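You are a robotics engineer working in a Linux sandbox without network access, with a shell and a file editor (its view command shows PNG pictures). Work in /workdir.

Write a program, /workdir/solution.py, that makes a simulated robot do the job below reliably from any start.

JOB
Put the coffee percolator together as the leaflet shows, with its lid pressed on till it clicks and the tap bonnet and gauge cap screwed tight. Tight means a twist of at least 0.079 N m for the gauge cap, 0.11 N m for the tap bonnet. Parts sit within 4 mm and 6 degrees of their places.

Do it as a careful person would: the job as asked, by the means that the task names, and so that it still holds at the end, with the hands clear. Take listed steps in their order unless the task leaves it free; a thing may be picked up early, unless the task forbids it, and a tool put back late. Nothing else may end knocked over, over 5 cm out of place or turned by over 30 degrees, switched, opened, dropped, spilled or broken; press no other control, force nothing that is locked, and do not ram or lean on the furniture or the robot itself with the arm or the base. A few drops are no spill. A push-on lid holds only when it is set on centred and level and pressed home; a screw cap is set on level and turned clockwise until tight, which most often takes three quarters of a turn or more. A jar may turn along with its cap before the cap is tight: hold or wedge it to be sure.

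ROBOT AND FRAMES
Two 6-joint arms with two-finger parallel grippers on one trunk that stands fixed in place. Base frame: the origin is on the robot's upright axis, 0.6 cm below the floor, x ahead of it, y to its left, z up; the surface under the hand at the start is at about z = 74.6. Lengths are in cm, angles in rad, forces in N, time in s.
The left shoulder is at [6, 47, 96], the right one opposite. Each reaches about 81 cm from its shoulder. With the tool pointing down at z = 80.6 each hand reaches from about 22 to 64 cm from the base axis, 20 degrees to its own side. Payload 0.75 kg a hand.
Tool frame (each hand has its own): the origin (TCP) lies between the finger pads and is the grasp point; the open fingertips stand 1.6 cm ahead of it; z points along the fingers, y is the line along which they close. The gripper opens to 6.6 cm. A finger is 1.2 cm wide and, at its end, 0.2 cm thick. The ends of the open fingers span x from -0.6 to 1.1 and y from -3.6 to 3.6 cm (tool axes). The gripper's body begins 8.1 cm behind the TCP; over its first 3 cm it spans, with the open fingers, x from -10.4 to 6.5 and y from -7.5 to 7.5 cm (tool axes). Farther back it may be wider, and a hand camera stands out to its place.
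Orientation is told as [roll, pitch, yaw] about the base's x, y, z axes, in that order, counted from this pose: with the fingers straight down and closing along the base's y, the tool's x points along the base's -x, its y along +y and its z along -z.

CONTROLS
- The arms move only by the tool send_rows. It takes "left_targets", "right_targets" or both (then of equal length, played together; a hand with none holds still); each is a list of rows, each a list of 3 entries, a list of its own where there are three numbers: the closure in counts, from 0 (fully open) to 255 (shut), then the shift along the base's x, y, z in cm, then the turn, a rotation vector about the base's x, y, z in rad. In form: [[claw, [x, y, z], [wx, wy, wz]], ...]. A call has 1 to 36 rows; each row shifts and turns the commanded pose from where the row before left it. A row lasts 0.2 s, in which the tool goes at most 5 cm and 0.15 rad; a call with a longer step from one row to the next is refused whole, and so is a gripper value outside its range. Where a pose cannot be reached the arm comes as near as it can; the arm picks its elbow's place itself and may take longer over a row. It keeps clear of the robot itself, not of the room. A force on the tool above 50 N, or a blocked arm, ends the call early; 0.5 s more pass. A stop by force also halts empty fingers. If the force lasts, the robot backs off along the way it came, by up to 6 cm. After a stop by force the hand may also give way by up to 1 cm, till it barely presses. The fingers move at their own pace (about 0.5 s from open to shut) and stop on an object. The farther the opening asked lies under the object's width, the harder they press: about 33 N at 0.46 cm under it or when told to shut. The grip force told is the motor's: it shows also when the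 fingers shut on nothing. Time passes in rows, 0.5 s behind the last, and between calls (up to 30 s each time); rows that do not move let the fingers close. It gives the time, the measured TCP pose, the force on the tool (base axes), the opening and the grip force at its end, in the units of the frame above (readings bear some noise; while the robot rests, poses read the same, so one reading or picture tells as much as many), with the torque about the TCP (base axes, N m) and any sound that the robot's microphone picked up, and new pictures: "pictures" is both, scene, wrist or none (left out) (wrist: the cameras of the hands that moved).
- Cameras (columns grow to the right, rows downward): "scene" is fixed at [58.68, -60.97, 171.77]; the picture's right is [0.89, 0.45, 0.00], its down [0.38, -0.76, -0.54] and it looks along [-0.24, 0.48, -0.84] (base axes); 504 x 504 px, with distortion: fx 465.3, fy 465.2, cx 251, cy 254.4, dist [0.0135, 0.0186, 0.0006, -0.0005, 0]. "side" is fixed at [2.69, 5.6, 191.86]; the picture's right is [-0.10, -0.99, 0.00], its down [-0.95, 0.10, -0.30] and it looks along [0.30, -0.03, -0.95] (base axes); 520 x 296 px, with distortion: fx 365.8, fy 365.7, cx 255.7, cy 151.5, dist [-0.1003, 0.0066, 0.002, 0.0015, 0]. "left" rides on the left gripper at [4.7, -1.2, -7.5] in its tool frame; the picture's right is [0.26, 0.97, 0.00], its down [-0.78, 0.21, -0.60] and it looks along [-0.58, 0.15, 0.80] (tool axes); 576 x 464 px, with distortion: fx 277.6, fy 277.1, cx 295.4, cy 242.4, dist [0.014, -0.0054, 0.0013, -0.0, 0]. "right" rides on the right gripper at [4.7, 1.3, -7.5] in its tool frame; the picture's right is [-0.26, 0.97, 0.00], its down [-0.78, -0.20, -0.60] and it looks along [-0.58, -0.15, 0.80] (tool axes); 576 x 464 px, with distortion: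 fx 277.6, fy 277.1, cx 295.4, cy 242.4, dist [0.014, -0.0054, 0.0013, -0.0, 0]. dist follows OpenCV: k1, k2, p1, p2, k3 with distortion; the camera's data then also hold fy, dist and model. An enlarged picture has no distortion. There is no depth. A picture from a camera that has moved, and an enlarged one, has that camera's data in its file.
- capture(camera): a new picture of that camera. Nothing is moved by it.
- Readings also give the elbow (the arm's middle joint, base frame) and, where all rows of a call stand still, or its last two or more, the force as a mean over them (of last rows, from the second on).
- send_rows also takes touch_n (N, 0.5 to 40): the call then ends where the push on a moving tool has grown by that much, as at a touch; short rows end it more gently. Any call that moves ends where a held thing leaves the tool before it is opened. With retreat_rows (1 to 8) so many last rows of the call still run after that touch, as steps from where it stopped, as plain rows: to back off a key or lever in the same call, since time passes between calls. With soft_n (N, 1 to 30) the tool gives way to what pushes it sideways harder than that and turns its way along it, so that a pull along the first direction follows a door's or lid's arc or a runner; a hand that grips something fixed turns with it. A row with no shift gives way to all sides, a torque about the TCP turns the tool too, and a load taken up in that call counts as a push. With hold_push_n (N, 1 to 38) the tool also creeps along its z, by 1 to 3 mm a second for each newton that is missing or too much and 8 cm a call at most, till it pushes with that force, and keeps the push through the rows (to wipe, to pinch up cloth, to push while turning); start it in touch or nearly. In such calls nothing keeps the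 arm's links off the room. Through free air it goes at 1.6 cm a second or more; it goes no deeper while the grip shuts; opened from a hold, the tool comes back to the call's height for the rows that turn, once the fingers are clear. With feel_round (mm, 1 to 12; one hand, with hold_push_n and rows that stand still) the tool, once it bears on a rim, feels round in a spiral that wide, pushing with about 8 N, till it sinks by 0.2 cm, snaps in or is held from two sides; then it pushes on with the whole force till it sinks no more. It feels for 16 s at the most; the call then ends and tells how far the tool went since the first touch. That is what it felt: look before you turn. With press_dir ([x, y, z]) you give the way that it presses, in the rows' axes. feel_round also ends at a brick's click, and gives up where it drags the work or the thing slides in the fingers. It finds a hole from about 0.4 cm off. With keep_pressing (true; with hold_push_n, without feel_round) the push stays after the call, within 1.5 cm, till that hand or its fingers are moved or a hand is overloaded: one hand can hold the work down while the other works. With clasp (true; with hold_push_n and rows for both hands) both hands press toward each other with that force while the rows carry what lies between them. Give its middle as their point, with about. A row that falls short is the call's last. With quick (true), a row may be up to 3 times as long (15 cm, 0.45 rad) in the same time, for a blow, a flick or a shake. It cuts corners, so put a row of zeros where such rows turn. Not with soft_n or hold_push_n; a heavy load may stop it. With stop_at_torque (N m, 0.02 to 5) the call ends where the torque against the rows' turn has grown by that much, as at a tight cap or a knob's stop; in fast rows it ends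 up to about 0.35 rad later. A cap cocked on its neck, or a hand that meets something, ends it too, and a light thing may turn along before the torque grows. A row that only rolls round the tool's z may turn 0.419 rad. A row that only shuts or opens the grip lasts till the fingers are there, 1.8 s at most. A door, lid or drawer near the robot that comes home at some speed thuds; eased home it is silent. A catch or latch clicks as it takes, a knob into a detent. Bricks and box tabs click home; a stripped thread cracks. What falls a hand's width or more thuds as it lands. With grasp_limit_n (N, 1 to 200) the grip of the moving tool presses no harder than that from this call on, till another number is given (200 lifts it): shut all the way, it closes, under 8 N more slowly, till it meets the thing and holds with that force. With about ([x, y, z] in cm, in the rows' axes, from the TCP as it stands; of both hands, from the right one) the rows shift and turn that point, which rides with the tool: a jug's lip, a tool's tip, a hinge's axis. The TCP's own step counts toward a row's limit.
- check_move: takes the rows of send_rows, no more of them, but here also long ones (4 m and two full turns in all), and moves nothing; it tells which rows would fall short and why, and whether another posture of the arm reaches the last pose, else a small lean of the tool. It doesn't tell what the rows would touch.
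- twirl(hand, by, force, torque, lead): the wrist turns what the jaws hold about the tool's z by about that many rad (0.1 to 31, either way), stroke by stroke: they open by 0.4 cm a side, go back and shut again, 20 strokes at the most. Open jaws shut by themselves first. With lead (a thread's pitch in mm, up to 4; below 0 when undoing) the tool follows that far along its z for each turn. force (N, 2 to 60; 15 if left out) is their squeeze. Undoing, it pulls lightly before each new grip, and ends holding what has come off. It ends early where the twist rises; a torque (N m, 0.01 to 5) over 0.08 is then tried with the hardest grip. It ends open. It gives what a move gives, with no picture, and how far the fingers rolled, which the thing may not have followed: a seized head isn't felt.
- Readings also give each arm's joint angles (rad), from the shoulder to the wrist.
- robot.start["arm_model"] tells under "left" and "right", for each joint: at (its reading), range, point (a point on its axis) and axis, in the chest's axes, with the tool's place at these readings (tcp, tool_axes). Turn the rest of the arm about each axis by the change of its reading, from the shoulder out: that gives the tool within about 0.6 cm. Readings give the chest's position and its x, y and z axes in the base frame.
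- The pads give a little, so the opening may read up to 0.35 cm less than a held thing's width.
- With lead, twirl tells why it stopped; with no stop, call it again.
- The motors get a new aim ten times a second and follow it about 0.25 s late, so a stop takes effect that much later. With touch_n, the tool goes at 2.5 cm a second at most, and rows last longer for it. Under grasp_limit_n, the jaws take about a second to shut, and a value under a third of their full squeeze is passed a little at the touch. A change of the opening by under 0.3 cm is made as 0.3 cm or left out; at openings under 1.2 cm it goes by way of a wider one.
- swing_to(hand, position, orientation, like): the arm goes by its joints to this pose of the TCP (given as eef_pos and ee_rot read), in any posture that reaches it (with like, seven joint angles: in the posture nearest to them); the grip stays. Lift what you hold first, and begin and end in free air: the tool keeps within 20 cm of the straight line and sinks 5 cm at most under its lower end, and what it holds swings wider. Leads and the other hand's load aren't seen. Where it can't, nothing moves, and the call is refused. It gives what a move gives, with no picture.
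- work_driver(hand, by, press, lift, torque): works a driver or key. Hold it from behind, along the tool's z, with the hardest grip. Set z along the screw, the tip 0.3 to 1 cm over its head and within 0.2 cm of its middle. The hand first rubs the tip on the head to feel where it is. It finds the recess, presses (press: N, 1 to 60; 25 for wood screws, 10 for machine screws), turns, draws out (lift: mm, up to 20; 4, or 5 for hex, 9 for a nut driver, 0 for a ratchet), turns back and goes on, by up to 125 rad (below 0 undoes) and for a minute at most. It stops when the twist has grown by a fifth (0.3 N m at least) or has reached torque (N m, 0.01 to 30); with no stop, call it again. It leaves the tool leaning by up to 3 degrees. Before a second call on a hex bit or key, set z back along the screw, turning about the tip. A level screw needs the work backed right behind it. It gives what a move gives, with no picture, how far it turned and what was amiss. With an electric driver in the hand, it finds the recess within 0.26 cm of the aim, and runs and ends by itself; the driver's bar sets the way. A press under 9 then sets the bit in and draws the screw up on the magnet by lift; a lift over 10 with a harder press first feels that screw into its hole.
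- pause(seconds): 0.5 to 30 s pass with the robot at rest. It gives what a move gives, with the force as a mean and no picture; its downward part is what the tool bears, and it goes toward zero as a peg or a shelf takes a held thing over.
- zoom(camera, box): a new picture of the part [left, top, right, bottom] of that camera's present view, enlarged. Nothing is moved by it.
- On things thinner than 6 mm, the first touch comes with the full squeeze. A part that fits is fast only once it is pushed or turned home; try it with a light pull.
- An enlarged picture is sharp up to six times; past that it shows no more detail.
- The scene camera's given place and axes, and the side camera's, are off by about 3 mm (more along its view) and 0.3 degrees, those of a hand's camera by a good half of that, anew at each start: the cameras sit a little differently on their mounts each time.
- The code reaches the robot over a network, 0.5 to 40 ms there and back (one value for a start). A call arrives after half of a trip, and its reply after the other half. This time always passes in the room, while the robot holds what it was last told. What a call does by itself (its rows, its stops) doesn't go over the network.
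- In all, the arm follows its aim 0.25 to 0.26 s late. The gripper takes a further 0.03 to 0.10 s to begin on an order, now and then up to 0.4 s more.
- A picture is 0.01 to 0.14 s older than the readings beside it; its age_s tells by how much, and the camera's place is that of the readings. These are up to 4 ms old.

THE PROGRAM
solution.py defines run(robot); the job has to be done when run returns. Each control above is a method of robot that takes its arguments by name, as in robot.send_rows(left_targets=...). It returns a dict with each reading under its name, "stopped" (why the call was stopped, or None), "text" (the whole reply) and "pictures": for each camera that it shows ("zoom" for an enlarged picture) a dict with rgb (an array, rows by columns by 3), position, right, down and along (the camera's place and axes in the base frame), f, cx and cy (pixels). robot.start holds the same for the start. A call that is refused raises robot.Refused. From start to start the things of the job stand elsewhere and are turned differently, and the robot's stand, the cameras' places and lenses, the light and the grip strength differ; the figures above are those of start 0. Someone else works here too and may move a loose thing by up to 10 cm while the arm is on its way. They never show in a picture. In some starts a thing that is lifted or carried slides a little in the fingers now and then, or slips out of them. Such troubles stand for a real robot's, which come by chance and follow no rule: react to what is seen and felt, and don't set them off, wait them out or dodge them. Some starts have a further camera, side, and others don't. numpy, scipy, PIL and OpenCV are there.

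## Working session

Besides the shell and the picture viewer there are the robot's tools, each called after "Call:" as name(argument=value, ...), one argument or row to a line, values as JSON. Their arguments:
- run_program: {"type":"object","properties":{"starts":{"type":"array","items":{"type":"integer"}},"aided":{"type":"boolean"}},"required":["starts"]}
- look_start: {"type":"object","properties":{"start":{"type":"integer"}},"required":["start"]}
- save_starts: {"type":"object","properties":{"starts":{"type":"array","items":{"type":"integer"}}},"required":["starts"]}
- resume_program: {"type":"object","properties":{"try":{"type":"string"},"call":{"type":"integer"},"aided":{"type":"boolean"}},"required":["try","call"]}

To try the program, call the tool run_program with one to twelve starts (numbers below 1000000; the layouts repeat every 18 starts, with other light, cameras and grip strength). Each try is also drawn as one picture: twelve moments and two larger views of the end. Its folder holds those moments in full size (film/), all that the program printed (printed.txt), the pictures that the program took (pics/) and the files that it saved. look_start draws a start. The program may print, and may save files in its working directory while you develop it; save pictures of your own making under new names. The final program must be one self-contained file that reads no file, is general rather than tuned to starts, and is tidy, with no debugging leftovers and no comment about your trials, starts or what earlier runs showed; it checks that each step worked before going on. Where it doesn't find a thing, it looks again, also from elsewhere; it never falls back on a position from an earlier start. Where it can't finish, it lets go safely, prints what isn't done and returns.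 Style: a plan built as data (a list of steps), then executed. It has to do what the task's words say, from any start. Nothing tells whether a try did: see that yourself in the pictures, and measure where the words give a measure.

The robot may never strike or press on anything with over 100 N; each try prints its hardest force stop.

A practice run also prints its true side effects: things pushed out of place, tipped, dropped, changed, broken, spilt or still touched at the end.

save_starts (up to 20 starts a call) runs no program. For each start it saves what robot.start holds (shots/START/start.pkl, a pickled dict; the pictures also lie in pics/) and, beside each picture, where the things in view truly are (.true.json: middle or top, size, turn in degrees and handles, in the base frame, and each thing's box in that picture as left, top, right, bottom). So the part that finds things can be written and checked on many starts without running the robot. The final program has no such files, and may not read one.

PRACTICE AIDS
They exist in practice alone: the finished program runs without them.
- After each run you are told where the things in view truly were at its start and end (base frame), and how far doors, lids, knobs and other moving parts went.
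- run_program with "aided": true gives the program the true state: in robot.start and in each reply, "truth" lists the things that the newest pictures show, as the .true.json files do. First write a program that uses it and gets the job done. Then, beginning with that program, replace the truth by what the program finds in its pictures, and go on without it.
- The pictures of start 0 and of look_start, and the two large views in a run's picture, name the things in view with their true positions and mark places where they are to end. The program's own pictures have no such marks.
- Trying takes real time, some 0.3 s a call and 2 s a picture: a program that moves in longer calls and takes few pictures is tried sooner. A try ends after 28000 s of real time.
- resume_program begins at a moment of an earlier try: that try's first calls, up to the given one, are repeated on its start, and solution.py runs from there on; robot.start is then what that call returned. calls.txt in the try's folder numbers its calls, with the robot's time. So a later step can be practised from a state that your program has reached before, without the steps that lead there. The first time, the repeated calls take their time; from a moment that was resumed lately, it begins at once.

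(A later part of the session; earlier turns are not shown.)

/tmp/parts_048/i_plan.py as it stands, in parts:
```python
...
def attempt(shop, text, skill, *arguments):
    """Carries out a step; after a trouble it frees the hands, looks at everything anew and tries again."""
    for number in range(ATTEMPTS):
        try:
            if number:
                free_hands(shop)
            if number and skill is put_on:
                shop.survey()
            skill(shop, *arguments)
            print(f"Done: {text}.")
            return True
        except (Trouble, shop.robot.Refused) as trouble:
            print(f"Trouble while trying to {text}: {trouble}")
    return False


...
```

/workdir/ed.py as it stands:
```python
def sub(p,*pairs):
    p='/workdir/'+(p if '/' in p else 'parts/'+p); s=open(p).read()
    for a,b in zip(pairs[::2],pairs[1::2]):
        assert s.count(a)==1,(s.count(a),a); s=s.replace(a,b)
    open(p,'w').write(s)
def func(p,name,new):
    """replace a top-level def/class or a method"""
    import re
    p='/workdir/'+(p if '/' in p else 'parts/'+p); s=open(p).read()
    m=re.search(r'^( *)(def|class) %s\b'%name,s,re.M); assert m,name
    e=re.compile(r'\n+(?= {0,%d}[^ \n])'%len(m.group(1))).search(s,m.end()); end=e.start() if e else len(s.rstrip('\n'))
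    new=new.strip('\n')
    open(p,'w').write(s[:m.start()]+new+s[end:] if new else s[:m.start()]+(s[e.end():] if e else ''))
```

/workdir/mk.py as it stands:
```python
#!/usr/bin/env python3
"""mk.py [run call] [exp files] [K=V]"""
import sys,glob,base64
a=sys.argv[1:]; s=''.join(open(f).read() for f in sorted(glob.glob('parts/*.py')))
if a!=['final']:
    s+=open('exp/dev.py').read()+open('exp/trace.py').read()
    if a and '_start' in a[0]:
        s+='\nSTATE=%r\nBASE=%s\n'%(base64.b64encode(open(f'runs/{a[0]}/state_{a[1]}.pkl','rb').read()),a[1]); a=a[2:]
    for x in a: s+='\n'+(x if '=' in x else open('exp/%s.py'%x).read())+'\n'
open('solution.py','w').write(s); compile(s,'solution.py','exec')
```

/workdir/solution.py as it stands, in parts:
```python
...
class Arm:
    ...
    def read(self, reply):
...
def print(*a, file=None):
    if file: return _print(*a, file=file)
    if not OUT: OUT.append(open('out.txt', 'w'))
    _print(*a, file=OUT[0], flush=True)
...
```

```bash
cd /workdir; cat parts/a_geometry.py parts/c_view.py parts/d_shapes.py
```

```text
"""Puts the coffee percolator together in the order of its leaflet.

Lengths are in cm, angles in rad, forces in N.  A pose is a 4 x 4 matrix in the base frame.
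"""
import functools
import itertools
import math
import re
from dataclasses import dataclass, field, replace

import cv2
import numpy as np
from scipy import ndimage, sparse
from scipy.sparse import csgraph
from scipy.spatial import cKDTree
from scipy.spatial.transform import Rotation


class Trouble(Exception):
    """An attempt has not worked; the message tells what was seen or felt."""


# --------------------------------------------------------------------------- geometry

X, Y, Z = np.eye(3)
DEG = math.pi / 180
FINGERS_DOWN = np.diag([-1.0, 1.0, -1.0])


def norm(v):
    return np.linalg.norm(v, axis=-1)


def unit(v):
    v = np.asarray(v, float)
    return v / np.maximum(norm(v), 1e-12)[..., None]


def rot(vector):
    return Rotation.from_rotvec(vector).as_matrix()


def rotvec(matrix):
    return Rotation.from_matrix(matrix).as_rotvec()


def about(axis, angle):
    """Rotation matrices by the given angles about one unit axis."""
    k, angle = hat(axis), np.asarray(angle, float)[..., None, None]
    return np.eye(3) + np.sin(angle) * k + (1 - np.cos(angle)) * (k @ k)


def hat(v):
    m = np.zeros(v.shape[:-1] + (3, 3))
    m[..., 2, 1], m[..., 0, 2], m[..., 1, 0] = v[..., 0], v[..., 1], v[..., 2]
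    return m - np.swapaxes(m, -1, -2)


def turn_onto(a, b):
    """The smallest rotation that takes the unit vector a to b."""
    cross = np.cross(a, b)
    return rot(unit(cross) * math.atan2(norm(cross), a @ b))


def angle_between(a, b):
    return np.arccos(np.clip(np.sum(a * b, axis=-1), -1, 1))


def heading(angle):
    return np.stack([np.cos(angle), np.sin(angle), np.zeros_like(angle)], -1)


def bearing(v):
    return np.arctan2(v[..., 1], v[..., 0])


def wrap(angle):
    return (angle + math.pi) % math.tau - math.pi


def frame(place=(0, 0, 0), axes=np.eye(3)):
    place = np.asarray(place, float)
    pose = np.zeros(np.broadcast_shapes(place.shape[:-1], axes.shape[:-2]) + (4, 4))
    pose[..., :3, :3], pose[..., :3, 3], pose[..., 3, 3] = axes, place, 1
    return pose


def inverse(pose):
    back = np.swapaxes(pose[..., :3, :3], -1, -2)
    return frame(-(back @ pose[..., :3, 3:])[..., 0], back)


def carry(pose, points):
    """Points (n x 3) given in the frame of a pose, or of many poses, in the outer frame."""
    return points @ np.swapaxes(pose[..., :3, :3], -1, -2) + pose[..., None, :3, 3]


def shifted(pose, by):
    return frame(by) @ pose


def between(start, end, shares):
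    """Poses on the straight way from one pose to another."""
    shares = np.asarray(shares, float)[:, None]
    turn = rotvec(end[:3, :3] @ start[:3, :3].T)
    return frame(start[:3, 3] + shares * (end[:3, 3] - start[:3, 3]), rot(shares * turn) @ start[:3, :3])


# --------------------------------------------------------------------------- the hand and its camera

FINGER_SECTIONS = [(1.6, -0.12, 0.8), (-3.9, -2.15, 2.0), (-4.9, -2.4, 3.15), (-5.9, -2.4, 3.15), (-7.4, -1.7, 2.3)]
FAINT_EDGE = 2.5


def finger_pieces(opening):
    """The corners of both fingers' convex pieces in the tool frame."""
    rings = []
    for z, x0, x1 in FINGER_SECTIONS:
        inner, outer = opening / 2 + 0.1 * (1.6 - z), opening / 2 + min(0.2 + 0.45 * (1.6 - z), 2.7)
        rings.append(np.array([[x0, inner, z], [x1, inner, z], [x1, outer, z], [x0, outer, z]]))
    return [np.r_[a, b] * [1, side, 1] for side in (1, -1) for a, b in zip(rings, rings[1:])]


class View:
    """A picture from a hand's camera, free of distortion, with the motor angles it was taken at."""

    def __init__(self, arm, picture):
        self.arm, self.opening = arm, arm.opening
        self.focal = np.array([picture["f"], picture.get("fy", picture["f"])])
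        self.centre = np.array([picture["cx"], picture["cy"]]) - 0.5
        self.rgb = np.asarray(picture["rgb"], np.uint8)
        if "dist" in picture:
            lens = np.array([[self.focal[0], 0, self.centre[0]], [0, self.focal[1], self.centre[1]], [0, 0, 1]])
            maps = cv2.initUndistortRectifyMap(lens, np.array(picture["dist"], float), None, lens,
                                               self.rgb.shape[1::-1], cv2.CV_32FC1)
            self.rgb = cv2.remap(self.rgb, *maps, cv2.INTER_CUBIC, borderMode=cv2.BORDER_REPLICATE)
        self.size = np.array(self.rgb.shape[1::-1])
        self.told_pose = camera_pose(picture)
        self.told_mount = inverse(arm.told_pose(arm.motors)) @ self.told_pose
        self.levels = {}
        self.place()
        self.loads = [Thing(arm.load.shape, self.tool @ arm.load.pose)] if arm.load else []

    def place(self):
        """Works out by the arm's calibration where the camera was and what the fingers hide."""
        self.motors = self.arm.told_angles(self.told_pose @ inverse(self.arm.told_mount))
        self.tool = self.arm.forward(self.motors + self.arm.offsets)
        self.pose = self.tool @ self.arm.mount
        self.eye = self.pose[:3, 3]
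        self.free = np.ones(self.rgb.shape[:2], np.uint8)
        for piece in finger_pieces(self.opening):
            hull = cv2.convexHull(np.clip(self.project(carry(self.tool, piece))[0], -2e4, 2e4).round().astype(np.int32))
            cv2.fillConvexPoly(self.free, hull, 0)
            cv2.polylines(self.free, [hull], True, 0, 2 + int(0.02 * self.focal[0]))

    def project(self, points):
        """Pixels and depths of points of the base frame."""
        local = (points - self.eye) @ self.pose[:3, :3]
        depth = np.maximum(local[..., 2], 0.05)
        return local[..., :2] / depth[..., None] * self.focal + self.centre, depth

    def rays(self, pixels):
        flat = (np.asarray(pixels, float) - self.centre) / self.focal
        return np.concatenate([flat, np.ones(flat.shape[:-1] + (1,))], -1)

    def shows(self, pixels):
        index = np.round(pixels).astype(int)
        inside = ((index > 1) & (index < self.size - 2)).all(-1)
        index = np.clip(index, 0, self.size - 1)
        return inside & (self.free[index[..., 1], index[..., 0]] > 0)

    def slopes(self, level):
        """The picture's gradient in its strongest colour, at a size halved so many times."""
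        if level not in self.levels:
            picture = self.rgb.astype(np.float32)
            for _ in range(level):
                picture = cv2.pyrDown(picture)
            picture, gain = cv2.GaussianBlur(picture, (0, 0), 0.7), 0.25 / np.sqrt(cv2.blur(picture, (15, 15)) + 10)
            both = np.stack([gain * cv2.Scharr(picture, -1, *order) for order in ((1, 0), (0, 1))], -1)
            strongest = np.sum(both * both, -1).argmax(-1)
            self.levels[level] = np.take_along_axis(both, strongest[..., None, None], 2)[:, :, 0]
        return self.levels[level]

    def edges_at(self, pixels, normals, level):
        """At rows of pixels: the gradient along the normals, and how far (0 to 1) it looks like such an edge."""
        slope = cv2.remap(self.slopes(level), (pixels / 2 ** level).astype(np.float32), None, cv2.INTER_LINEAR)
        along = (slope[..., 0] * normals[..., 0] + slope[..., 1] * normals[..., 1]) ** 2
        across = slope[..., 0] ** 2 + slope[..., 1] ** 2 - along
        return np.sqrt(along), along / (along + 8 * across + FAINT_EDGE ** 2)


# --------------------------------------------------------------------------- self-calibration

CALIBRATION_SPREAD = np.repeat([0.03, 0.06, 0.15, 0.003, 0.3, 0.006], 3)


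def features(view):
    grey = cv2.cvtColor(view.rgb, cv2.COLOR_RGB2GRAY)
    sift = cv2.SIFT_create(1200, contrastThreshold=0.012, enable_precise_upscale=True)
    keys, described = sift.detectAndCompute(grey, cv2.erode(view.free, np.ones((15, 15))))
    if len(keys) < 2:
        return np.zeros((0, 3)), np.zeros((0, 128), np.float32)
    return view.rays([key.pt for key in keys]), np.sqrt(described / described.sum(1, keepdims=True))


def common_points(views):
    """For each point that two views seem to share: their numbers, the ray in each, and how doubtful it is."""
    found = [features(view) for view in views]
    matches = []
    for i, (rays_i, described_i) in enumerate(found):
        for j, (rays_j, described_j) in enumerate(found[:i]):
            if min(len(rays_i), len(rays_j)) < 12:
                continue
            alike = described_i @ described_j.T
            best = alike.argmax(1)
            mutual = np.nonzero(alike.argmax(0)[best] == np.arange(len(best)))[0]
            gaps = np.sqrt(np.maximum(2 - 2 * np.partition(alike[mutual], -2, axis=1)[:, -2:], 1e-9))
            matches.append((np.full(len(mutual), i), np.full(len(mutual), j), rays_i[mutual], rays_j[best[mutual]],
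                            gaps[:, 1] / gaps[:, 0]))
    if not matches:
        raise Trouble("the hand cameras show nothing to go by")
    return [np.concatenate(column) for column in zip(*matches)]


def calibrate(arms, views):
    """Finds the joint offsets, camera mounts and feet of the arms with which the rays of all views meet.

    Returns, for the arm that is less sure, the number of rays that do.
    """
    own = [[k for k, view in enumerate(views) if view.arm is arm] for arm in arms]
    for arm, numbers in zip(arms, own):
        told = np.array([views[k].told_mount for k in numbers])
        arm.told_mount = frame(told[:, :3, 3].mean(0), Rotation.from_matrix(told[:, :3, :3]).mean().as_matrix())
    for view in views:
        view.place()
    motors = np.array([view.motors for view in views])
    i, j, rays_i, rays_j, doubt = common_points(views)

    def misses(unknowns, chosen):
        poses = np.zeros((len(views), 4, 4))
        for arm, numbers, values in zip(arms, own, unknowns.reshape(len(arms), -1) * CALIBRATION_SPREAD):
            arm.offsets = values[:6]
            arm.mount = frame(arm.told_mount[:3, 3] + values[6:9], rot(values[9:12]) @ arm.told_mount[:3, :3])
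            arm.foot = frame(arm.shoulder + values[12:15], rot(values[15:])) @ frame(-arm.shoulder)
            poses[numbers] = arm.forward(motors[numbers] + arm.offsets) @ arm.mount
        axes_i, axes_j = poses[i[chosen], :3, :3], poses[j[chosen], :3, :3]
        a, b = np.einsum("nab,nb->na", axes_i, rays_i[chosen]), np.einsum("nab,nb->na", axes_j, rays_j[chosen])
        baseline = poses[j[chosen], :3, 3] - poses[i[chosen], :3, 3]
        plane_a, plane_b = np.cross(baseline, a), np.cross(baseline, b)
        slopes = np.c_[np.einsum("nab,na->nb", axes_j[..., :2], plane_a), np.einsum("nab,na->nb", axes_i[..., :2], plane_b)]
        return views[0].focal[0] * np.sum(plane_a * b, axis=1) / (norm(slopes) + 1e-9)

    unknowns = np.zeros(len(arms) * len(CALIBRATION_SPREAD))
    nudges = 1e-4 * np.eye(len(unknowns))
    chosen, likely = np.nonzero(doubt < 0.7)[0], np.nonzero(doubt < 0.85)[0]
    for tolerance in np.maximum(20 * 0.75 ** np.arange(26), 0.4):
        if tolerance < 1.5:
            chosen = likely[np.abs(misses(unknowns, likely)) < 5]
        miss = misses(unknowns, chosen)
        slope = np.array([misses(unknowns + nudge, chosen) - miss for nudge in nudges]) / 1e-4
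        weight = tolerance ** 2 / (tolerance ** 2 + miss ** 2 / 2) ** 2
        unknowns -= np.linalg.solve(slope * weight @ slope.T + np.eye(len(unknowns)), slope @ (weight * miss) + unknowns)
    met = chosen[np.abs(misses(unknowns, chosen)) < 1]
    for view in views:
        view.place()
    return min(int(np.sum(np.isin(i[met], numbers) & np.isin(j[met], numbers))) for numbers in own)


# --------------------------------------------------------------------------- shapes

FAR = 6.0


def line_marks(start, end, count):
    """Points along a line, each with the line's direction."""
    shares = (np.arange(count)[:, None] + 0.5) / count
    return np.stack([start + shares * (end - start), np.tile(unit(end - start), (count, 1))], 1)


def mark_count(length):
    return max(2, int(min(length / 0.12, 40 + length)))


@dataclass(frozen=True)
class Round:
    """A solid of revolution with an upright axis at x: a rod, a tube with a bore, or a cone.

    Its edges that show in pictures are among: top, bottom, sides, inner top, j for inner bottom.
    Fine ones show only to an eye within sight. Ribs may stand out from it, which double its rims.
    """
    radius: float
    low: float
    high: float
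    bore: float = 0.0
    taper: float = 0.0
    x: float = 0.0
    edges: str = "tbsi"
    sight: float = math.inf
    ribs: float = 0.0

    def distance(self, points):
        r, z = np.hypot(points[..., 0] - self.x, points[..., 1]), points[..., 2]
        slope = self.taper / (self.high - self.low)
        mantle = (r - self.radius + slope * (z - self.low)) / math.hypot(1, slope)
        radial = r - self.radius + min(self.taper, 0)
        if self.bore:
            radial = np.maximum(radial, self.bore - r)
        axial = np.maximum(self.low - z, z - self.high)
        return np.maximum(mantle, np.where((radial > 0) & (axial > 0), np.hypot(radial, axial), np.maximum(radial, axial)))

    def points(self, gap=1.0):
        circle = heading(np.linspace(0, math.tau, max(8, int(math.tau * self.radius / gap)), endpoint=False))
        return np.concatenate([circle * (self.radius - share * self.taper) + [self.x, 0, self.low + share * (self.high - self.low)]
                               for share in np.linspace(0, 1, 2 + int((self.high - self.low) / gap))])

    def outline(self, eye):
        """Points on the edges as seen from the eye, each with the edge's direction."""
        marks = [np.zeros((0, 2, 3))]
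        foot, top = np.array([[self.x, 0, self.low], [self.x, 0, self.high]])
        over_ribs = self.ribs and self.radius + self.ribs
        for name, centre, radius in (("t", top, self.radius - self.taper), ("b", foot, self.radius), ("t", top, over_ribs),
                                     ("b", foot, over_ribs), ("i", top, self.bore), ("j", foot, self.bore)):
            if name in self.edges and radius and norm(eye - centre) < self.sight:
                out = heading(np.linspace(0, math.tau, mark_count(math.tau * radius), endpoint=False))
                marks.append(np.stack([centre + radius * out, out[:, [1, 0, 2]] * [-1, 1, 0]], 1))
        radius_at_eye = self.radius - self.taper * (eye[2] - self.low) / (self.high - self.low)
        away = norm((eye - foot)[:2])
        if "s" in self.edges and abs(radius_at_eye) < away:
            side = self.radius + 0.85 * self.ribs
            for out in heading(bearing(eye - foot) + np.array([1, -1]) * math.acos(radius_at_eye / away)):
                marks.append(line_marks(foot + side * out, top + (side - self.taper) * out, mark_count(self.high - self.low)))
        return np.concatenate(marks)

    def hides(self, eye, points, shrink):
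        """Whether the solid stands between the eye and each point."""
        eye, rays = eye - [self.x, 0, 0], points - eye
        ends = (np.array([[self.low + shrink], [self.high - shrink]]) - eye[2]) / (rays[:, 2] + 1e-9)
        first, last = np.maximum(ends.min(0), 0), np.minimum(ends.max(0), 1)
        slope = self.taper / (self.high - self.low)
        radius, growth = self.radius - shrink * math.hypot(1, slope) - slope * (eye[2] - self.low), -slope * rays[:, 2]
        deepest = (radius * growth - rays[:, :2] @ eye[:2]) / (np.sum(rays[:, :2] ** 2, 1) - growth ** 2 + 1e-9)
        shares = np.array([first, last, np.clip(deepest, first, last)])
        r = np.hypot(eye[0] + shares * rays[:, 0], eye[1] + shares * rays[:, 1])
        return (first < last) & (r < radius + growth * shares).any(0) & (r >= (self.bore and self.bore + shrink)).any(0)


@dataclass(frozen=True)
class Block:
    """A box given by its middle and its size, pitched about y, with the directions of its edges that show."""
    middle: tuple
    size: tuple
    pitch: float = 0.0
    edges: str = "xyz"

    def distance(self, points):
        beyond = np.abs((points - self.middle) @ about(Y, self.pitch)) - np.array(self.size) / 2
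        return norm(np.maximum(beyond, 0)) + np.minimum(beyond.max(-1), 0)

    def points(self, gap=1.0, faces=False):
        grid = np.stack(np.meshgrid(*[np.linspace(-0.5, 0.5, 2 + int(s / gap)) for s in self.size]), -1).reshape(-1, 3)
        outer = (np.abs(grid) == 0.5).sum(1) >= (1 if faces else 2)
        return grid[outer] * self.size @ about(Y, self.pitch).T + self.middle

    def outline(self, eye):
        half = about(Y, self.pitch).T * np.array(self.size)[:, None] / 2
        marks = [np.zeros((0, 2, 3))]
        for k in map("xyz".index, self.edges):
            for a, b in ((1, 1), (1, -1), (-1, 1), (-1, -1)):
                middle = self.middle + a * half[k - 1] + b * half[k - 2]
                marks.append(line_marks(middle - half[k], middle + half[k], mark_count(self.size[k])))
        return np.concatenate(marks)

    def hides(self, eye, points, shrink):
        axes, half = about(Y, self.pitch), np.array(self.size) / 2 - shrink
        ends = (np.array([[-half], [half]]) - (eye - self.middle) @ axes) / ((points - eye) @ axes + 1e-9)
        return np.maximum(ends.min(0).max(-1), 0) < np.minimum(ends.max(0).min(-1), 1)


@dataclass(frozen=True)
class Rest:
    """A way to rest on the table: the height of the clearest outline, the tilt of the axis and the height of the origin.

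    A thing is put down only in a steady way.
    """
    outline: float
    tilt: float = 0.0
    height: float = 0.0
    steady: bool = True


@dataclass(frozen=True)
class Grip:
    """Where the pads take hold, how wide the thing is there, and the hand's possible turns about z.

    The fingers open wider than the thing by the gape to take it, and by the berth to let it go.
    """
    place: tuple
    width: float
    turns: tuple = tuple(range(0, 360, 15))
    gape: float = 2.2
    berth: float = 1.0


@dataclass(eq=False)
class Shape:
    """What a thing is like, in its own frame: the origin under its middle, z along its axis.

    It looks the same after a turn by its period, or after any turn if that is zero.
    Its spare grips serve only to move it about on the table.
    It is surely there where a close view bears out so large a share of its edges.
    """
    name: str
    solids: list
    rests: list = field(default_factory=list)
    grips: list = field(default_factory=list)
    spare_grips: list = field(default_factory=list)
    period: int = 0
    reversible: bool = False
    colour: str = ""
    sure: float = 0.27

    def __post_init__(self):
        self.points = np.concatenate([solid.points() for solid in self.solids])
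        self.low, self.high = self.points.min(0), self.points.max(0)
        self.bounds = Block(tuple((self.low + self.high) / 2), tuple(self.high - self.low))
        self.radius, self.height = norm(self.points[:, :2]).max(), self.high[2]

    def distance(self, points):
        return np.min([solid.distance(points) for solid in self.solids], axis=0)


@dataclass(eq=False)
class Thing:
    shape: Shape
    pose: np.ndarray

    @property
    def place(self):
        return self.pose[:3, 3]

    @property
    def axis(self):
        return self.pose[:3, 2]

    @property
    def middle(self):
        return self.place + self.axis * self.shape.height / 2

    def local(self, points):
        return (points - self.place) @ self.pose[:3, :3]

    def distance(self, points):
        local = self.local(points)
        near = ((local > self.shape.low - FAR) & (local < self.shape.high + FAR)).all(-1)
        distance = np.full(points.shape[:-1], FAR)
        if near.any():
            distance[near] = np.minimum(self.shape.distance(local[near]), FAR)
        return distance

    def hides(self, eye, points, shrink=0.02):
        eye, points = self.local(eye), self.local(points)
        hidden = self.shape.bounds.hides(eye, points, -0.2)
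        if hidden.any():
            hidden[hidden] = np.any([solid.hides(eye, points[hidden], shrink) for solid in self.shape.solids], axis=0)
        return hidden

    def outline(self, eye):
        marks = np.concatenate([solid.outline(self.local(eye)) for solid in self.shape.solids]) @ self.pose[:3, :3].T
        return marks[:, 0] + self.place, marks[:, 1]


def distance_to(things, points):
    distance = np.full(points.shape[:-1], FAR)
    for thing in things:
        distance = np.minimum(distance, thing.distance(points))
    return distance
```

```bash
cd /workdir; cat parts/e_fitting.py parts/e_search.py
```

```text
# --------------------------------------------------------------------------- fitting shapes to pictures

@dataclass
class Leeway:
    """How far a thing may be from where it is supposed: shifts along given axes and turns about them."""
    shifts: tuple
    turns: tuple = (0, 0, 0)
    origin: np.ndarray = None

    def moves(self, thing):
        """The pivot, and one row of shift and turn for each freedom."""
        origin = frame(thing.place) if self.origin is None else self.origin
        sizes = np.r_[self.shifts, self.turns]
        return origin[:3, 3], (np.kron(np.eye(2), origin[:3, :3].T) * sizes[:, None])[sizes > 0]


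JUST_THERE = Leeway((0.04, 0.04, 0.04))


def moved(thing, pivot, move):
    return Thing(thing.shape, frame(pivot + move[:3], rot(move[3:])) @ frame(-pivot) @ thing.pose)


class Sighting:
    """The edges of a thing that one view should show, and how their pixels go along with its moves."""

    def __init__(self, thing, view, others, pivot, moves):
        points, directions = thing.outline(view.eye)
        pixels, depth = view.project(points)
        along = (view.project(points + 0.01 * directions)[0] - pixels) * (100 * depth / view.focal[0])[:, None]
        seen = view.shows(pixels) & (depth > 1)
        for hiding in [thing, *others, *(load for load in view.loads if load.shape is not thing.shape)]:
            if seen.any():
                seen[seen] = ~hiding.hides(view.eye, points[seen], 0.02 if hiding is thing else -0.03)
        self.view, self.seen, self.pixels = view, seen, pixels[seen]
        self.normals = unit(along[seen, ::-1] * [1, -1]).astype(np.float32)
        self.weights = np.minimum(norm(along[seen]), 1)
        self.scale = view.focal[0] / depth[seen].mean() if seen.any() else 1.0
        shifts = moves[:, None, :3] + np.cross(moves[:, None, 3:], points[seen] - pivot)
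        self.flow = (view.project(points[seen] + 1e-3 * shifts)[0] - self.pixels) * 1e3

    def level(self, width):
        """The size of picture in which an edge is about so many pixels wide."""
        return int(np.clip(math.log2(max(width, 1)), 0, 5))

    def support(self, guesses, width):
        pixels = self.pixels + np.tensordot(guesses, self.flow, 1)
        return self.view.edges_at(pixels, self.normals, self.level(width))[1] @ self.weights

    def nearest_edges(self, width):
        """For each pixel, how far along its normal an edge is and how clear."""
        level = self.level(width / 2.5)
        steps = np.arange(-12, 13) * max(width / 5, 0.5)
        pixels = self.pixels[:, None] + steps[:, None] * self.normals[:, None]
        strength, clear = self.view.edges_at(pixels, self.normals[:, None], level)
        strength = ndimage.gaussian_filter1d(strength, 0.8, axis=1)
        left, here, right = strength[:, :-2], strength[:, 1:-1], strength[:, 2:]
        clear = clear[:, 1:-1] * ((here > left) & (here >= right))
        best = np.arange(len(here)), np.argmax(clear * np.sqrt(here) * np.exp(-0.5 * (steps[1:-1] / width) ** 2), 1)
        fine = 0.5 * (right - left)[best] / np.maximum((2 * here - left - right)[best], 1e-6)
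        return steps[1:-1][best[1]] + np.clip(fine, -1, 1) * (steps[1] - steps[0]), clear[best]


@dataclass
class Fit:
    """A thing as the views show it, with the share of its edge points that they bear out, of so many expected."""
    thing: Thing
    share: float = 0.0
    expected: float = 0.0


def sightings(thing, views, others, pivot, moves):
    found = (Sighting(thing, view, others, pivot, moves) for view in views)
    return [sighting for sighting in found if len(sighting.pixels) >= 6]


def rough_guesses(found, freedoms):
    """Searches the leeway from coarse to fine; returns the few guesses that lay most edges right."""
    random = np.random.default_rng(0)
    across = np.concatenate([np.sum(s.flow * s.normals, -1) / s.scale for s in found], 1)
    effects, directions = np.linalg.eigh(across @ across.T / across.shape[1])
    effects = np.sqrt(np.maximum(effects, 1e-12))
    finest = max(0.015, 0.5 / max(s.scale for s in found))
    grain = finest
    while np.prod(np.maximum(4 * effects / grain, 1)) > 1200:
        grain *= 1.2
    guesses = random.uniform(-2, 2, (1500, freedoms))
    guesses[:300] /= 2
    while True:
        support = sum(s.support(guesses, grain * s.scale) for s in found) * np.exp(-0.012 * np.sum(guesses ** 2, 1))
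        kept = []
        for _ in range(8):
            kept.append(guesses[support.argmax()])
            support[norm((guesses - kept[-1]) @ directions * effects) < 1.5 * grain] *= 0.01
        if grain < finest:
            return kept[:3]
        spread = random.normal(size=(50, 1, freedoms)) * np.minimum(0.6 * grain / effects, 0.5) @ directions.T
        guesses = np.concatenate([kept, *(kept + spread)])
        grain *= 0.6


def refine(thing, views, others, pivot, moves, guess):
    """Draws the thing's outline onto the nearest edges, by least squares."""
    for reach in (0.08, 0.05, 0.03, 0.025):
        found = sightings(moved(thing, pivot, guess @ moves), views, others, pivot + guess @ moves[:, :3], moves)
        if not found:
            return Fit(thing)
        widths = [max(reach * s.scale, 0.6 + 12 * reach) for s in found]
        edges = [s.nearest_edges(width) for s, width in zip(found, widths)]
        off = np.concatenate([edge[0] / width for edge, width in zip(edges, widths)])
        slope = np.concatenate([np.sum(s.flow * s.normals, -1) / width for s, width in zip(found, widths)], 1)
        counts = np.concatenate([s.weights for s in found])
        clear = counts * np.concatenate([edge[1] for edge in edges])
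        step = np.zeros(len(moves))
        for _ in range(5):
            weight = clear / (1 + (off - step @ slope) ** 2) ** 2
            step = np.linalg.solve(slope * weight @ slope.T + np.eye(len(moves)), slope @ (weight * off) - guess)
        guess = guess + step
    return Fit(moved(thing, pivot, guess @ moves), weight.sum() / max(counts.sum(), 25 * len(views)), counts.sum())


def fit(thing, views, leeway, others=()):
    """The pose within the leeway in which the thing's outline best matches the edges in the views."""
    pivot, moves = leeway.moves(thing)
    found = sightings(thing, views, others, pivot, moves)
    if not found:
        return Fit(thing)
    return max((refine(thing, views, others, pivot, moves, guess) for guess in rough_guesses(found, len(moves))),
               key=lambda result: result.share)


def fit_firmly(thing, views, narrow, wide, others=()):
    """The fit within the narrow leeway, unless the wide one gives a clearly better match."""
    close, far = fit(thing, views, narrow, others), fit(thing, views, wide, others)
    return far if close.share < 0.85 * far.share else close


# --------------------------------------------------------------------------- finding things on the table

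CELL = 0.2
SURE = 0.2


def find_bench(views, arms):
    """The table stands before the robot, some way below its shoulders."""
    below = arms[0].shoulder[2] - 22
    rough = [fit(Thing(BENCH, frame((x, y, below))), views[::2], Leeway((3, 3, 0.8), (0, 0, 0.08)))
             for x in (24, 32) for y in (-8, 0, 8)]
    return fit(max(rough, key=lambda result: result.share).thing, views, Leeway((0.5, 0.5, 0.4), (0, 0, 0.01)))


def best_views(thing, views, others, count):
    """The views that show the thing largest."""
    def size(view):
        pixels, depth = view.project(points)
        shown = view.shows(pixels)
        for other in others:
            shown &= ~other.hides(view.eye, points)
        return np.mean(shown * view.focal[0] / depth)

    points = carry(thing.pose, thing.shape.points[::1 + len(thing.shape.points) // 40])
    return sorted(views, key=size, reverse=True)[:count]


def resting(shape, rest, spot, yaw):
    """A thing at rest with its middle over a spot of the table."""
    axes = about(Z, yaw) @ about(Y, rest.tilt * DEG)
    return Thing(shape, frame(spot + rest.height * Z - axes[:, 2] * [1, 1, 0] * shape.height / 2, axes))


def resting_leeway(thing, shift, rise):
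    """The freedom of a thing that stands or lies on the table."""
    spin = min(0.15, 2 * shift / thing.shape.radius) if thing.shape.period else 0
    if thing.axis[2] > 0.9:
        return Leeway((shift, shift, rise), (0, 0, spin))
    return Leeway((shift, shift, rise), (spin, 0.03, 0.1), frame(thing.middle, about(Z, bearing(thing.axis))))


def has_its_colour(thing, views):
    """Whether the thing looks orange or black if it should, and not orange otherwise."""
    body = 0.85 * (carry(thing.pose, thing.shape.points) - thing.middle) + thing.middle
    ring = thing.place + (thing.shape.radius + 3) * heading(np.arange(0, math.tau, 0.5))
    inside, outside = [], []
    for view in views:
        for colours, points in ((inside, body), (outside, ring)):
            pixels = view.project(points)[0]
            column, row = pixels[view.shows(pixels)].round().astype(int).T
            colours.extend(view.rgb[row, column])
    if not inside or not outside:
        return False
    red, green, blue = np.median(inside, axis=0)
    if thing.shape.colour == "black":
        return np.percentile(np.max(inside, axis=1), 15) < 0.4 * np.percentile(outside, 70)
    return (red > 1.25 * green and red > 1.6 * blue + 15) == (thing.shape.colour == "orange")


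def prolongations(thing):
    """The shifts that prolong a lying rod; unlike a line of the furniture, its edges must not go on there."""
    is_rod = thing.shape.height > 8 and abs(thing.axis[2]) < 0.5
    return np.outer([1, -1] if is_rod else [], (thing.shape.height + 1) * heading(bearing(thing.axis)))


class TableMap:
    """The table seen from above: the edges on which the views agree, at any height over it."""

    def __init__(self, bench, views):
        self.bench, self.views, self.layers = bench, views, {}
        x, y = np.meshgrid(np.arange(-6, TABLE_DEPTH + 4, CELL), np.arange(-TABLE_WIDTH / 2 - 4, TABLE_WIDTH / 2 + 4, CELL))
        self.points = carry(bench.pose, np.stack([x, y, 0 * x], -1))
        covered = Thing(SURROUNDINGS, bench.pose).hides(1e4 * Z, self.points.reshape(-1, 3)).reshape(x.shape)
        self.on_table = (x > 0) & (np.abs(y) < TABLE_WIDTH / 2) & ~ndimage.binary_dilation(covered, iterations=5)

    def edges(self, height):
        """Complex numbers with the clearness of each cell's edge and twice the angle of its normal."""
        if height not in self.layers:
            total, count = 0, 1.0
            for view in self.views:
                pixels, depth = view.project(self.points + height * Z)
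                plan = cv2.remap(view.rgb, pixels.astype(np.float32), None, cv2.INTER_LINEAR)
                plan = 16 * np.sqrt(plan.astype(np.float32) + 10)
                slope = (cv2.Scharr(plan, -1, 1, 0) + 1j * cv2.Scharr(plan, -1, 0, 1)) / 32
                weight = view.shows(pixels) * np.minimum(25 / depth, 1.5) ** 2
                total = total + weight * np.sum(slope ** 2, -1) / (np.sum(np.abs(slope) ** 2, -1) + 150)
                count = count + weight
            self.layers[height] = ndimage.gaussian_filter(total / count, 0.6).astype(np.complex64)
        return self.layers[height]

    def match(self, thing, height):
        """How well the thing's outline from above matches with its middle on each cell."""
        eye = thing.middle + [0.1, 0, 1e4]
        points, directions = thing.outline(eye)
        used = ~thing.hides(eye, points) & ((np.abs(points[:, 2] - height) < 0.05) | (thing.axis[2] < 0.9))
        used &= np.abs(directions[:, 2]) < 0.5
        offsets, wanted = points[used] - thing.middle, -np.exp(2j * bearing(directions[used])) / used.sum()
        beyond = prolongations(thing)
        column, row = np.round(np.concatenate([offsets, *(offsets + beyond[:, None])])[:, :2] / CELL).astype(int).T
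        half = max(np.abs(column).max(), np.abs(row).max())
        stamp = np.zeros((2 * half + 1, 2 * half + 1), complex)
        np.add.at(stamp, (row + half, column + half), np.concatenate([wanted] + [-0.35 * wanted] * len(beyond)))
        edges = self.edges(height)
        return cv2.filter2D(edges.real, -1, stamp.real) + cv2.filter2D(edges.imag, -1, stamp.imag)

    def likely_things(self, shape, rest, free, count):
        yaws = np.arange(0, 360 if rest.tilt else 90 if shape is HOLDER else 1, 10) * DEG
        level = replace(rest, tilt=min(rest.tilt, 90))
        matches = np.array([self.match(resting(shape, level, np.zeros(3), yaw), rest.outline) * free for yaw in yaws])
        for _ in range(count):
            k, row, column = np.unravel_index(matches.argmax(), matches.shape)
            yield resting(shape, rest, self.points[row, column], yaws[k] + bearing(self.bench.pose[:3, 0]))
            matches[np.cos(yaws - yaws[k]) > 0.8, max(row - 8, 0):row + 9, max(column - 8, 0):column + 9] = 0

    def find(self, shape, others):
        """The best few matches for the shape anywhere on the table where no other thing is."""
        taken = [thing.distance(self.points + height * Z) < 0.5 for thing in others for height in (0.1, 1.0)]
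        free = self.on_table & ~ndimage.binary_fill_holes(np.any(taken, axis=0))
        for rest in shape.rests:
            for thing in self.likely_things(shape, rest, free, 1 if shape is POT else 4):
                views = best_views(thing, self.views, others, 8)
                result = fit(best_spin(thing, views, others), views, resting_leeway(thing, 0.25, 0.15), others)
                result.share -= max((fit(Thing(shape, shifted(result.thing.pose, shift)), views, JUST_THERE, others).share
                                     for shift in prolongations(result.thing)), default=0)
                if not has_its_colour(result.thing, views):
                    result.share /= 3
                if bool(rest.tilt) != bool(shape.rests[0].tilt):
                    result.share *= 0.75
                yield result


def best_spin(thing, views, others):
    """The thing turned about its own axis as the views suggest."""
    if not thing.shape.period:
        return thing

    def support(turned):
        found = sightings(turned, views, others, turned.place, np.zeros((1, 6)))
        return sum(s.support(np.zeros((1, 1)), 0.3 * step * thing.shape.radius * s.scale)[0] - 0.15 * s.weights.sum()
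                   for s in found)

    step = min(0.25, 0.8 / thing.shape.radius)
    spins = frame(axes=about(Z, np.arange(0, thing.shape.period * DEG, step)))
    return max((Thing(thing.shape, pose) for pose in thing.pose @ spins), key=support)
```

```bash
cd /workdir; cat parts/f_planning.py
```

```text
# --------------------------------------------------------------------------- keeping clear

HAND_BLOCKS = [Block((0, 0, -9.0), (4.0, 15.0, 3.1)), Block((-0.9, 0, -12), (4.8, 4.0, 6.0)),
               Block((-4.1, 0, -9.8), (4.4, 4.0, 2.4), -25 * DEG), Block((-8.4, 0, -11.7), (4.4, 5.2, 3.0), -25 * DEG)]


@functools.lru_cache(64)
def hand_points(arm, opening):
    """Points on the outline of a hand in its tool frame."""
    camera = Block((5.2, math.copysign(1.35, arm.mount[1, 3]), -8.2), (1.8, 2.0, 1.8), -37 * DEG)
    edges = [np.linspace(piece[:4], piece[4:], 1 + int(piece[0, 2] - piece[4, 2]), endpoint=False).reshape(-1, 3)
             for piece in finger_pieces(opening)]
    return np.concatenate(edges + [block.points(1.4, faces=True) for block in HAND_BLOCKS + [camera]])


def clearance(arm, q, points, things):
    """The least distance of an arm, with the given points riding on its tool, from the things.

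    The points of the hand's body count as balls, so that no thin wall passes between them.
    """
    tool = arm.forward(q)
    outline = carry(tool, points)
    wrist = tool[..., :3, 3] - arm.hand * tool[..., :3, 2]
    links = np.concatenate([np.linspace(wrist + 4 * tool[..., :3, 2], wrist, 2, axis=-2),
                            np.linspace(wrist, arm.elbow(q), 10, axis=-2)], -2)
    hand = (distance_to(things, outline) - 0.55 * (points[:, 2] < -6.9)).min(-1)
    return np.minimum(hand, 2 * (distance_to(things, links).min(-1) - 3.5))


def cheapest_path(lengths, start, choose_end):
    """The nodes of a graph from the start to the end that is chosen by the costs of getting there; none if cut off."""
    totals, before = csgraph.dijkstra(lengths, indices=start, return_predecessors=True)
    way = [choose_end(totals)]
    while way[0] != start and way[0] >= 0:
        way.insert(0, before[way[0]])
    return way if way[0] == start else []


def way_stations(arm, start, goal):
    """Joint angles over and behind the straight way from the start to the goal."""
    for q in np.linspace(start, goal, 5):
        pose, out = arm.forward(q), heading(q[0])
        for up, back, tip in [(3, 0, 0), (7, 0, 0), (7, 5, 0), (12, 1, 0), (17, 4, 0), (17, 4, 0.3), (24, 0, 0),
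                              (14, 12, 0), (24, 10, 0), (32, 12, 0), (2, 10, 0)]:
            yield arm.solve(frame(pose[:3, 3] + up * Z - back * out, about(np.cross(out, Z), tip) @ pose[:3, :3]))
        yield arm.solve(backed(pose, APPROACH))
        yield np.array([q[0], -0.35, 1.6, 0, 1.6, q[5]])


def escape(arm, q, room):
    """Joint angles that lead step by step out of a tight place, upward and toward the shoulder."""
    random = np.random.default_rng(0)
    for stride in np.linspace(0.7, 2.0, 14):
        tries = q + stride * random.uniform(-1, 1, (70, 6)) * [0.03, 0.04, 0.07, 0.1, 0.1, 0.15]
        worth = np.minimum(room(tries), 3) + 0.15 * arm.forward(tries)[:, 2, 3] - 5 * tries[:, 1]
        q = tries[np.argmax(worth + 100 * np.minimum(arm.margin(tries) - 0.02, 0))]
        yield q


def find_way(arm, goal, points, things, table):
    """Joint angles by way of which an arm gets to its goal with room to spare, or None."""
    def room(q):
        return np.minimum(clearance(arm, q, points, things), carry(arm.forward(q), points)[..., 2].min(-1) - table)

    def shortest(stations, spare):
        stations = np.array(stations)
        nodes = np.r_[ends, stations[(arm.margin(stations) > 0) & is_clear(stations, spare)]]
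        places = arm.forward(nodes)[:, :3, 3]
        lengths, checked = norm(places[:, None] - places) + 4 * norm(nodes[:, None] - nodes) + 3, set()
        while len(way := cheapest_path(lengths, 0, lambda totals: 1)):
            for a, b in zip(way, way[1:]):
                q = np.linspace(nodes[a], nodes[b], 3 + int(lengths[a, b] / min(spare, 1.2)))
                if (a, b) not in checked and not all(is_clear(q[first::4], spare).all() for first in (2, 0, 1, 3)):
                    lengths[a, b] = lengths[b, a] = np.inf
                    break
                checked.add((a, b))
            else:
                return nodes[way[1:]]
        return None

    def is_clear(q, spare):
        away = norm(arm.forward(q)[:, None, :3, 3] - arm.forward(ends)[:, :3, 3])
        return room(q) >= np.minimum(spare, (room_at_ends - 0.15 + min(0.12, 0.08 * spare) * away).min(1))

    ends = np.array([arm.joints, goal])
    room_at_ends, stations = room(ends), list(way_stations(arm, *ends))
    way = shortest(stations, 2.5)
    if way is None:
        stations += [q for end in ends for q in escape(arm, end, room)]
    for spare in (1.5, 0.6):
        way = shortest(stations, spare) if way is None else way
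    return way


# --------------------------------------------------------------------------- choosing grasps and places

PAD = np.array([0.33, 0, 1.25])
PITCHES, MAX_LEAN = np.arange(-180, 180, 7.5) * DEG, 74 * DEG
TURNS = frame(axes=about(Z, np.arange(0, 360, 15) * DEG))
APPROACH = 6.0


def grasps(grip, pitches, pad=PAD):
    """Poses of the tool in a thing's frame, by pitch about the line of closing and by turn about the thing's axis."""
    axes = about(Z, np.array(grip.turns) * DEG) @ about(Y, pitches)[:, None] @ FINGERS_DOWN
    return frame(grip.place, axes) @ frame(-pad)


def backed(pose, by):
    return pose @ frame(-by * Z)


def lean(pose):
    return angle_between(pose[..., :3, 2], -Z)


def strain(arm, poses, points, things, table, reserve=1.0):
    """How awkward each pose of the tool is for the arm; infinite where it lacks a reserve of reach or of room."""
    q = arm.solve(poses)
    margin = arm.margin(q)
    usable = (margin > 0.05 * reserve) & (lean(poses) < MAX_LEAN - 0.1 * reserve)
    usable[usable] = (carry(poses[usable], points)[..., 2] + 0.05 * points[:, 2]).min(-1) > table + 0.04
    room = clearance(arm, q[usable], points, things)
    cost = np.full(usable.shape, np.inf)
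    awkwardness = 0.5 / np.clip(room, 0.1, 3) + 0.12 / margin[usable] + 0.4 * np.abs(q[usable, 3])
    cost[usable] = np.where(room > 0.3 * reserve - 0.15, awkwardness, np.inf)
    return cost


def worst_strain(arm, stages, *setting):
    """The greatest strain over the stages of each move."""
    cost = np.zeros(stages[0].shape[:-2])
    for poses in stages:
        left = np.isfinite(cost)
        if left.any():
            cost[left] = np.maximum(cost[left], strain(arm, poses[left], *setting))
    return cost


def picking_strain(arm, thing, grip, grasp, others, table):
    """How awkward each grasp is; one that has been tried at this place before counts as worse."""
    poses, points = thing.pose @ grasp, hand_points(arm, min(grip.width + grip.gape, OPEN))
    stages = poses, backed(poses, APPROACH), shifted(poses, 4 * Z), backed(poses, APPROACH / 2)
    cost = worst_strain(arm, stages, points, others, table) + 10 * np.abs(poses[..., 2, 1])
    cost += sum(2 * np.exp(-np.sum(((poses - tried) * [2, 2, 2, 0.4]) ** 2, (-2, -1))) for tried in arm.tried)
    left = np.isfinite(cost)
    cost[left] += np.where(thing.shape.distance(carry(grasp[left], points)).min(-1) > 0.05, 0, np.inf)
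    return cost


def placing_strain(arm, grip, poses, heights, *setting):
    points = hand_points(arm, grip.width + grip.berth)
    return worst_strain(arm, [shifted(poses, height * Z) for height in heights], points, *setting)


@dataclass
class Carry:
    """A way to take a thing somewhere: the tool's pose in the thing's frame is its grasp."""
    cost: float
    arm: Arm = None
    thing: Thing = None
    grip: Grip = None
    grasp: np.ndarray = None


def pickings(arms, thing, grips, others, table, on_axis=False):
    """For each arm, grip and pitch, the least awkward way to lift the thing, best first; none if the pot covers it."""
    ends, ways = [thing], []
    raised = carry(shifted(thing.pose, np.outer((0, 1.5, 3, 4.5), Z)), thing.shape.points)
    gaps = distance_to([other for other in others if other.shape is POT], raised).min(1)
    if gaps.min() < min(gaps[0] - 0.3, 0.7):
        return ways
    if thing.shape.reversible and thing.axis[2] < 0.9:
        ends.append(Thing(thing.shape, thing.pose @ frame(thing.shape.height * Z, about(X, math.pi))))
    for arm, end, grip in itertools.product(arms, ends, grips):
        options = grasps(grip, np.zeros(1), PAD * Z) if on_axis else grasps(grip, PITCHES)
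        for costs, choices in zip(picking_strain(arm, end, grip, options, others, table), options):
            if np.isfinite(costs.min()):
                ways.append(Carry(costs.min() + 3 / grip.gape, arm, end, grip, choices[costs.argmin()]))
    return sorted(ways, key=lambda way: way.cost)


def plan_carry(ways, goal, drop, others, table):
    """The best of the ways to lift a thing with which it can also be lowered onto the goal from so high above."""
    best = Carry(np.inf)
    for way in ways:
        poses = goal @ TURNS @ way.grasp
        costs = way.cost + 3 * lean(poses) ** 2 + 10 * np.abs(poses[:, 2, 1])
        hopeful = costs < best.cost
        costs = costs[hopeful] + placing_strain(way.arm, way.grip, poses[hopeful], (0, drop, drop / 2), others, table)
        if costs.min(initial=np.inf) < best.cost:
            best = replace(way, cost=costs.min())
    return best


def free_spots(thing, arms, bench, others):
    """Places on the table with room for the thing, some way apart; the handiest come first."""
    radius = thing.shape.radius
    x, y = np.meshgrid(np.arange(radius + 4, TABLE_DEPTH, 2.0), np.arange(-50, 51, 2.0))
    spots = carry(bench.pose, np.stack([x, y, 0 * x], -1).reshape(-1, 3))
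    ring = radius * heading(np.arange(0, math.tau, 0.4))
    points = np.concatenate([share * ring + height * Z for share in (0.3, 1) for height in (0.3, 7, 15)])
    room = distance_to(others, spots[:, None] + points).min(1)
    stretch = np.min([np.abs(norm((spots - arm.shoulder)[:, :2]) - 40) for arm in arms], axis=0)
    costs = np.where(room > 1.5, 0.1 * norm(spots - thing.place) + 0.1 * stretch - room, np.inf)
    chosen = []
    while np.isfinite(costs.min()):
        chosen.append(spots[costs.argmin()])
        costs[norm(spots - chosen[-1]) < 4.5] = np.inf
    return chosen


POT_WALL = np.concatenate([8.3 * heading(np.arange(0, math.tau, 0.15)) + height * Z for height in (0.3, 5, 19)])
POT_FITTINGS = POT.points[norm(POT.points[:, :2]) > 9][::5]
REGRASP = 15.0  # taking hold of the pot counts as much as sliding it so far


def crowding(poses, thing, room=8.0):
    """By how much the wall or the tap of the pot in these poses leaves less room round a thing than a hand needs."""
    x, y, _ = np.moveaxis(carry(inverse(poses), thing.middle[None])[..., 0, :], -1, 0)
    extent = norm((carry(thing.pose, thing.shape.points) - thing.middle)[:, :2]).max()
    return np.maximum(room + max(extent - 4, 0) - np.minimum(np.hypot(x, y) - 7, np.hypot(x - np.clip(x, 0, TAP_X), y)), 0)


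def pot_grasps(arm, grip):
    """Poses of the tool in the pot's frame for a grip that leave room between the hand and the pot."""
    options, points = grasps(grip, PITCHES[np.abs(PITCHES) < 46 * DEG]).reshape(-1, 4, 4), hand_points(arm, OPEN)
    return options[POT.distance(carry(options, points[points[:, 2] < -3])).min(-1) > 1.1]


def effort(grip, yaws, steps):
    """What these steps of the pot cost as it is led by a grip: it trails behind that easily, but resists skids and pushes."""
    axle, push = (4.5, 5) if grip is TAP_GRIP else (7.5, 10)
    shifts = (steps[:, 0] + 1j * steps[:, 1]) * np.exp(-1j * (yaws + bearing(np.array(grip.place))))
    return norm(steps * [1, 1, 8]) + 4 * (shifts.imag - axle * steps[:, 2]) ** 2 + push * np.maximum(-shifts.real, 0)


def pot_route(arms, pot, grips, bench, fixed, loose, shortfall):
    """Poses through which the pot slides to where the shortfall is least, and for each step the grip to lead it by.

    It crosses loose things only if it must, ends with its tap over the table, and stays put if there is little to gain.
    """
    def poses_at(values):
        return frame(pot.place + values * [1, 1, 0], about(Z, values[..., 2]) @ pot.pose[:3, :3])

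    def room(things):
        fittings = np.array([distance_to(things, carry(slab, POT_FITTINGS)).min(-1) for slab in poses])
        return np.minimum(distance_to(things, carry(poses[:, :, :1], POT_WALL)).min(-1), 0.7 * fittings).ravel()

    def layer(grip):
        margins = [arm.margin(arm.solve(poses @ grasp)) for arm in arms for grasp in pot_grasps(arm, grip)[::2]]
        tolls = toll + 10 * (np.max(margins, axis=0).ravel() < 0.1) + 0.3 * (grip is not TAP_GRIP)
        costs = effort(grip, bearing(pot.pose[:3, 0]) + states[pairs, 2].mean(0), states[pairs[1]] - states[pairs[0]])
        return sparse.coo_matrix((costs * tolls[pairs].mean(0), pairs), (len(states),) * 2)

    grid = np.meshgrid(np.arange(-17, 4) * 1.5, np.arange(-15, 16) * 1.5, np.arange(-22, 23) * 10 * DEG, indexing="ij")
    poses, states = poses_at(np.stack(grid, -1)), np.stack(grid, -1).reshape(-1, 3)
    pairs, start = cKDTree(states / [1.5, 1.5, 10 * DEG]).query_pairs(1.8, output_type="ndarray").T, norm(states).argmin()
    pairs = np.c_[pairs, pairs[::-1]]

    from_edge = carry(inverse(bench.pose), poses[..., :3, 3].reshape(-1, 3))[:, 0] - 8.3
    firm, soft = np.minimum(room(fixed), from_edge), room(loose)
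    toll = 1 + np.maximum(2.5 - np.minimum(firm, soft), 0) ** 2 + 15 * (soft < 0.9)
    toll[firm < min(0.9, firm[start] - 0.1)] = 1e6
    overhang = np.maximum(5 - carry(inverse(bench.pose) @ poses, TAP_X * X[None])[..., 0, 0], 0)
    at_end = 3 * toll + (20 * shortfall(poses) + 6 * overhang + 2 * sum(crowding(poses, thing) ** 2 for thing in loose)).ravel()
    at_end[start] -= 2 * REGRASP

    regrasps = sparse.kron(1 - np.eye(len(grips)), sparse.diags(np.where(states.any(1), REGRASP, 2)))
    graph = sparse.block_diag([layer(grip) for grip in grips], "csr") + regrasps
    way = cheapest_path(graph, start, lambda totals: np.argmin(totals + np.tile(at_end, len(grips))))
    layers, cells = np.divmod(way, len(states))
    is_step = np.diff(cells, prepend=-1) != 0
    route = states[cells[is_step]]
    route[1:-1] = (route[:-2] + 2 * route[1:-1] + route[2:]) / 4
    return poses_at(route), [grips[index] for index in layers[is_step][1:]]


def stretches(route):
    """Four poses for the way to each pose of a route; the first four stand still."""
    return np.array([between(a, b, (0.25, 0.5, 0.75, 1)) for a, b in zip([route[0], *route], route)])


def plan_drag(arms, route, grip, riders, others, table):
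    """The grasp at that grip which takes the pot farthest along the route, and the number of poses it gets through."""
    best, reached, pot = Carry(np.inf), 0, Thing(POT, route[0])
    for arm in arms:
        options, points = pot_grasps(arm, grip), hand_points(arm, OPEN)
        room = distance_to([pot, *riders], carry(pot.pose @ options, points[points[:, 2] < -3])).min(-1)
        cost = picking_strain(arm, pot, grip, options, riders + others, table) + 12 * np.maximum(1.8 - room, 0)
        for grasp, first in zip(options[np.isfinite(cost)], cost[np.isfinite(cost)]):
            along = placing_strain(arm, grip, stretches(route)[:, 1::2] @ grasp, (0, 3), others, table).max(1)
            wraps_round = np.r_[False, np.abs(np.diff(arm.solve(route @ grasp)[:, 5])) > math.pi]
            count = np.cumprod((along < 3) & ~wraps_round).sum()
            if count > 1 and (total := first + 3 * grasp[2, 2] + along[:count].max() - count - 4 * (count == len(route))) < best.cost:
                best, reached = Carry(total, arm, pot, grip, grasp), count
    return best, reached
```

```bash
cd /workdir; cat > /tmp/e.py <<'EOF'
from ed import *
sub('parts/i_plan.py', "except (Trouble, shop.robot.Refused) as trouble:", "except (Trouble, ValueError, shop.robot.Refused) as trouble:")
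EOF
PYTHONPATH=. python3 /tmp/e.py; ./mk.py final; wc solution.py; awk 'length>140' solution.py | wc -l; python3 - <<'EOF'
import ast,re,collections
s=open('/workdir/solution.py').read(); t=ast.parse(s)
names=collections.Counter(re.findall(r'\w+',s))
for n in ast.walk(t):
    if isinstance(n,(ast.FunctionDef,ast.ClassDef)) and names[n.name]<2: print('unused def',n.name)
    if isinstance(n,ast.Name) and isinstance(n.ctx,ast.Store) and names[n.id]<2: print('unused name',n.id)
    if isinstance(n,ast.Attribute) and isinstance(n.ctx,ast.Store) and names[n.attr]<2: print('unused attr',n.attr)
for f in ast.walk(t):
    if isinstance(f,ast.FunctionDef):
        loads={n.id for n in ast.walk(f) if isinstance(n,ast.Name) and isinstance(n.ctx,ast.Load)}
        st={n.id for n in ast.walk(f) if isinstance(n,ast.Name) and isinstance(n.ctx,ast.Store)}|{a.arg for a in f.args.args}
        u=[x for x in st-loads if x not in('_','self')]
        if u: print(f.name,u)
EOF
```

```text
  2310  13821 111306 solution.py
0
unused def run
unused def __post_init__
vantage_poses ['depth']
press_home ['axis', 'seat']
outline ['eye']
```

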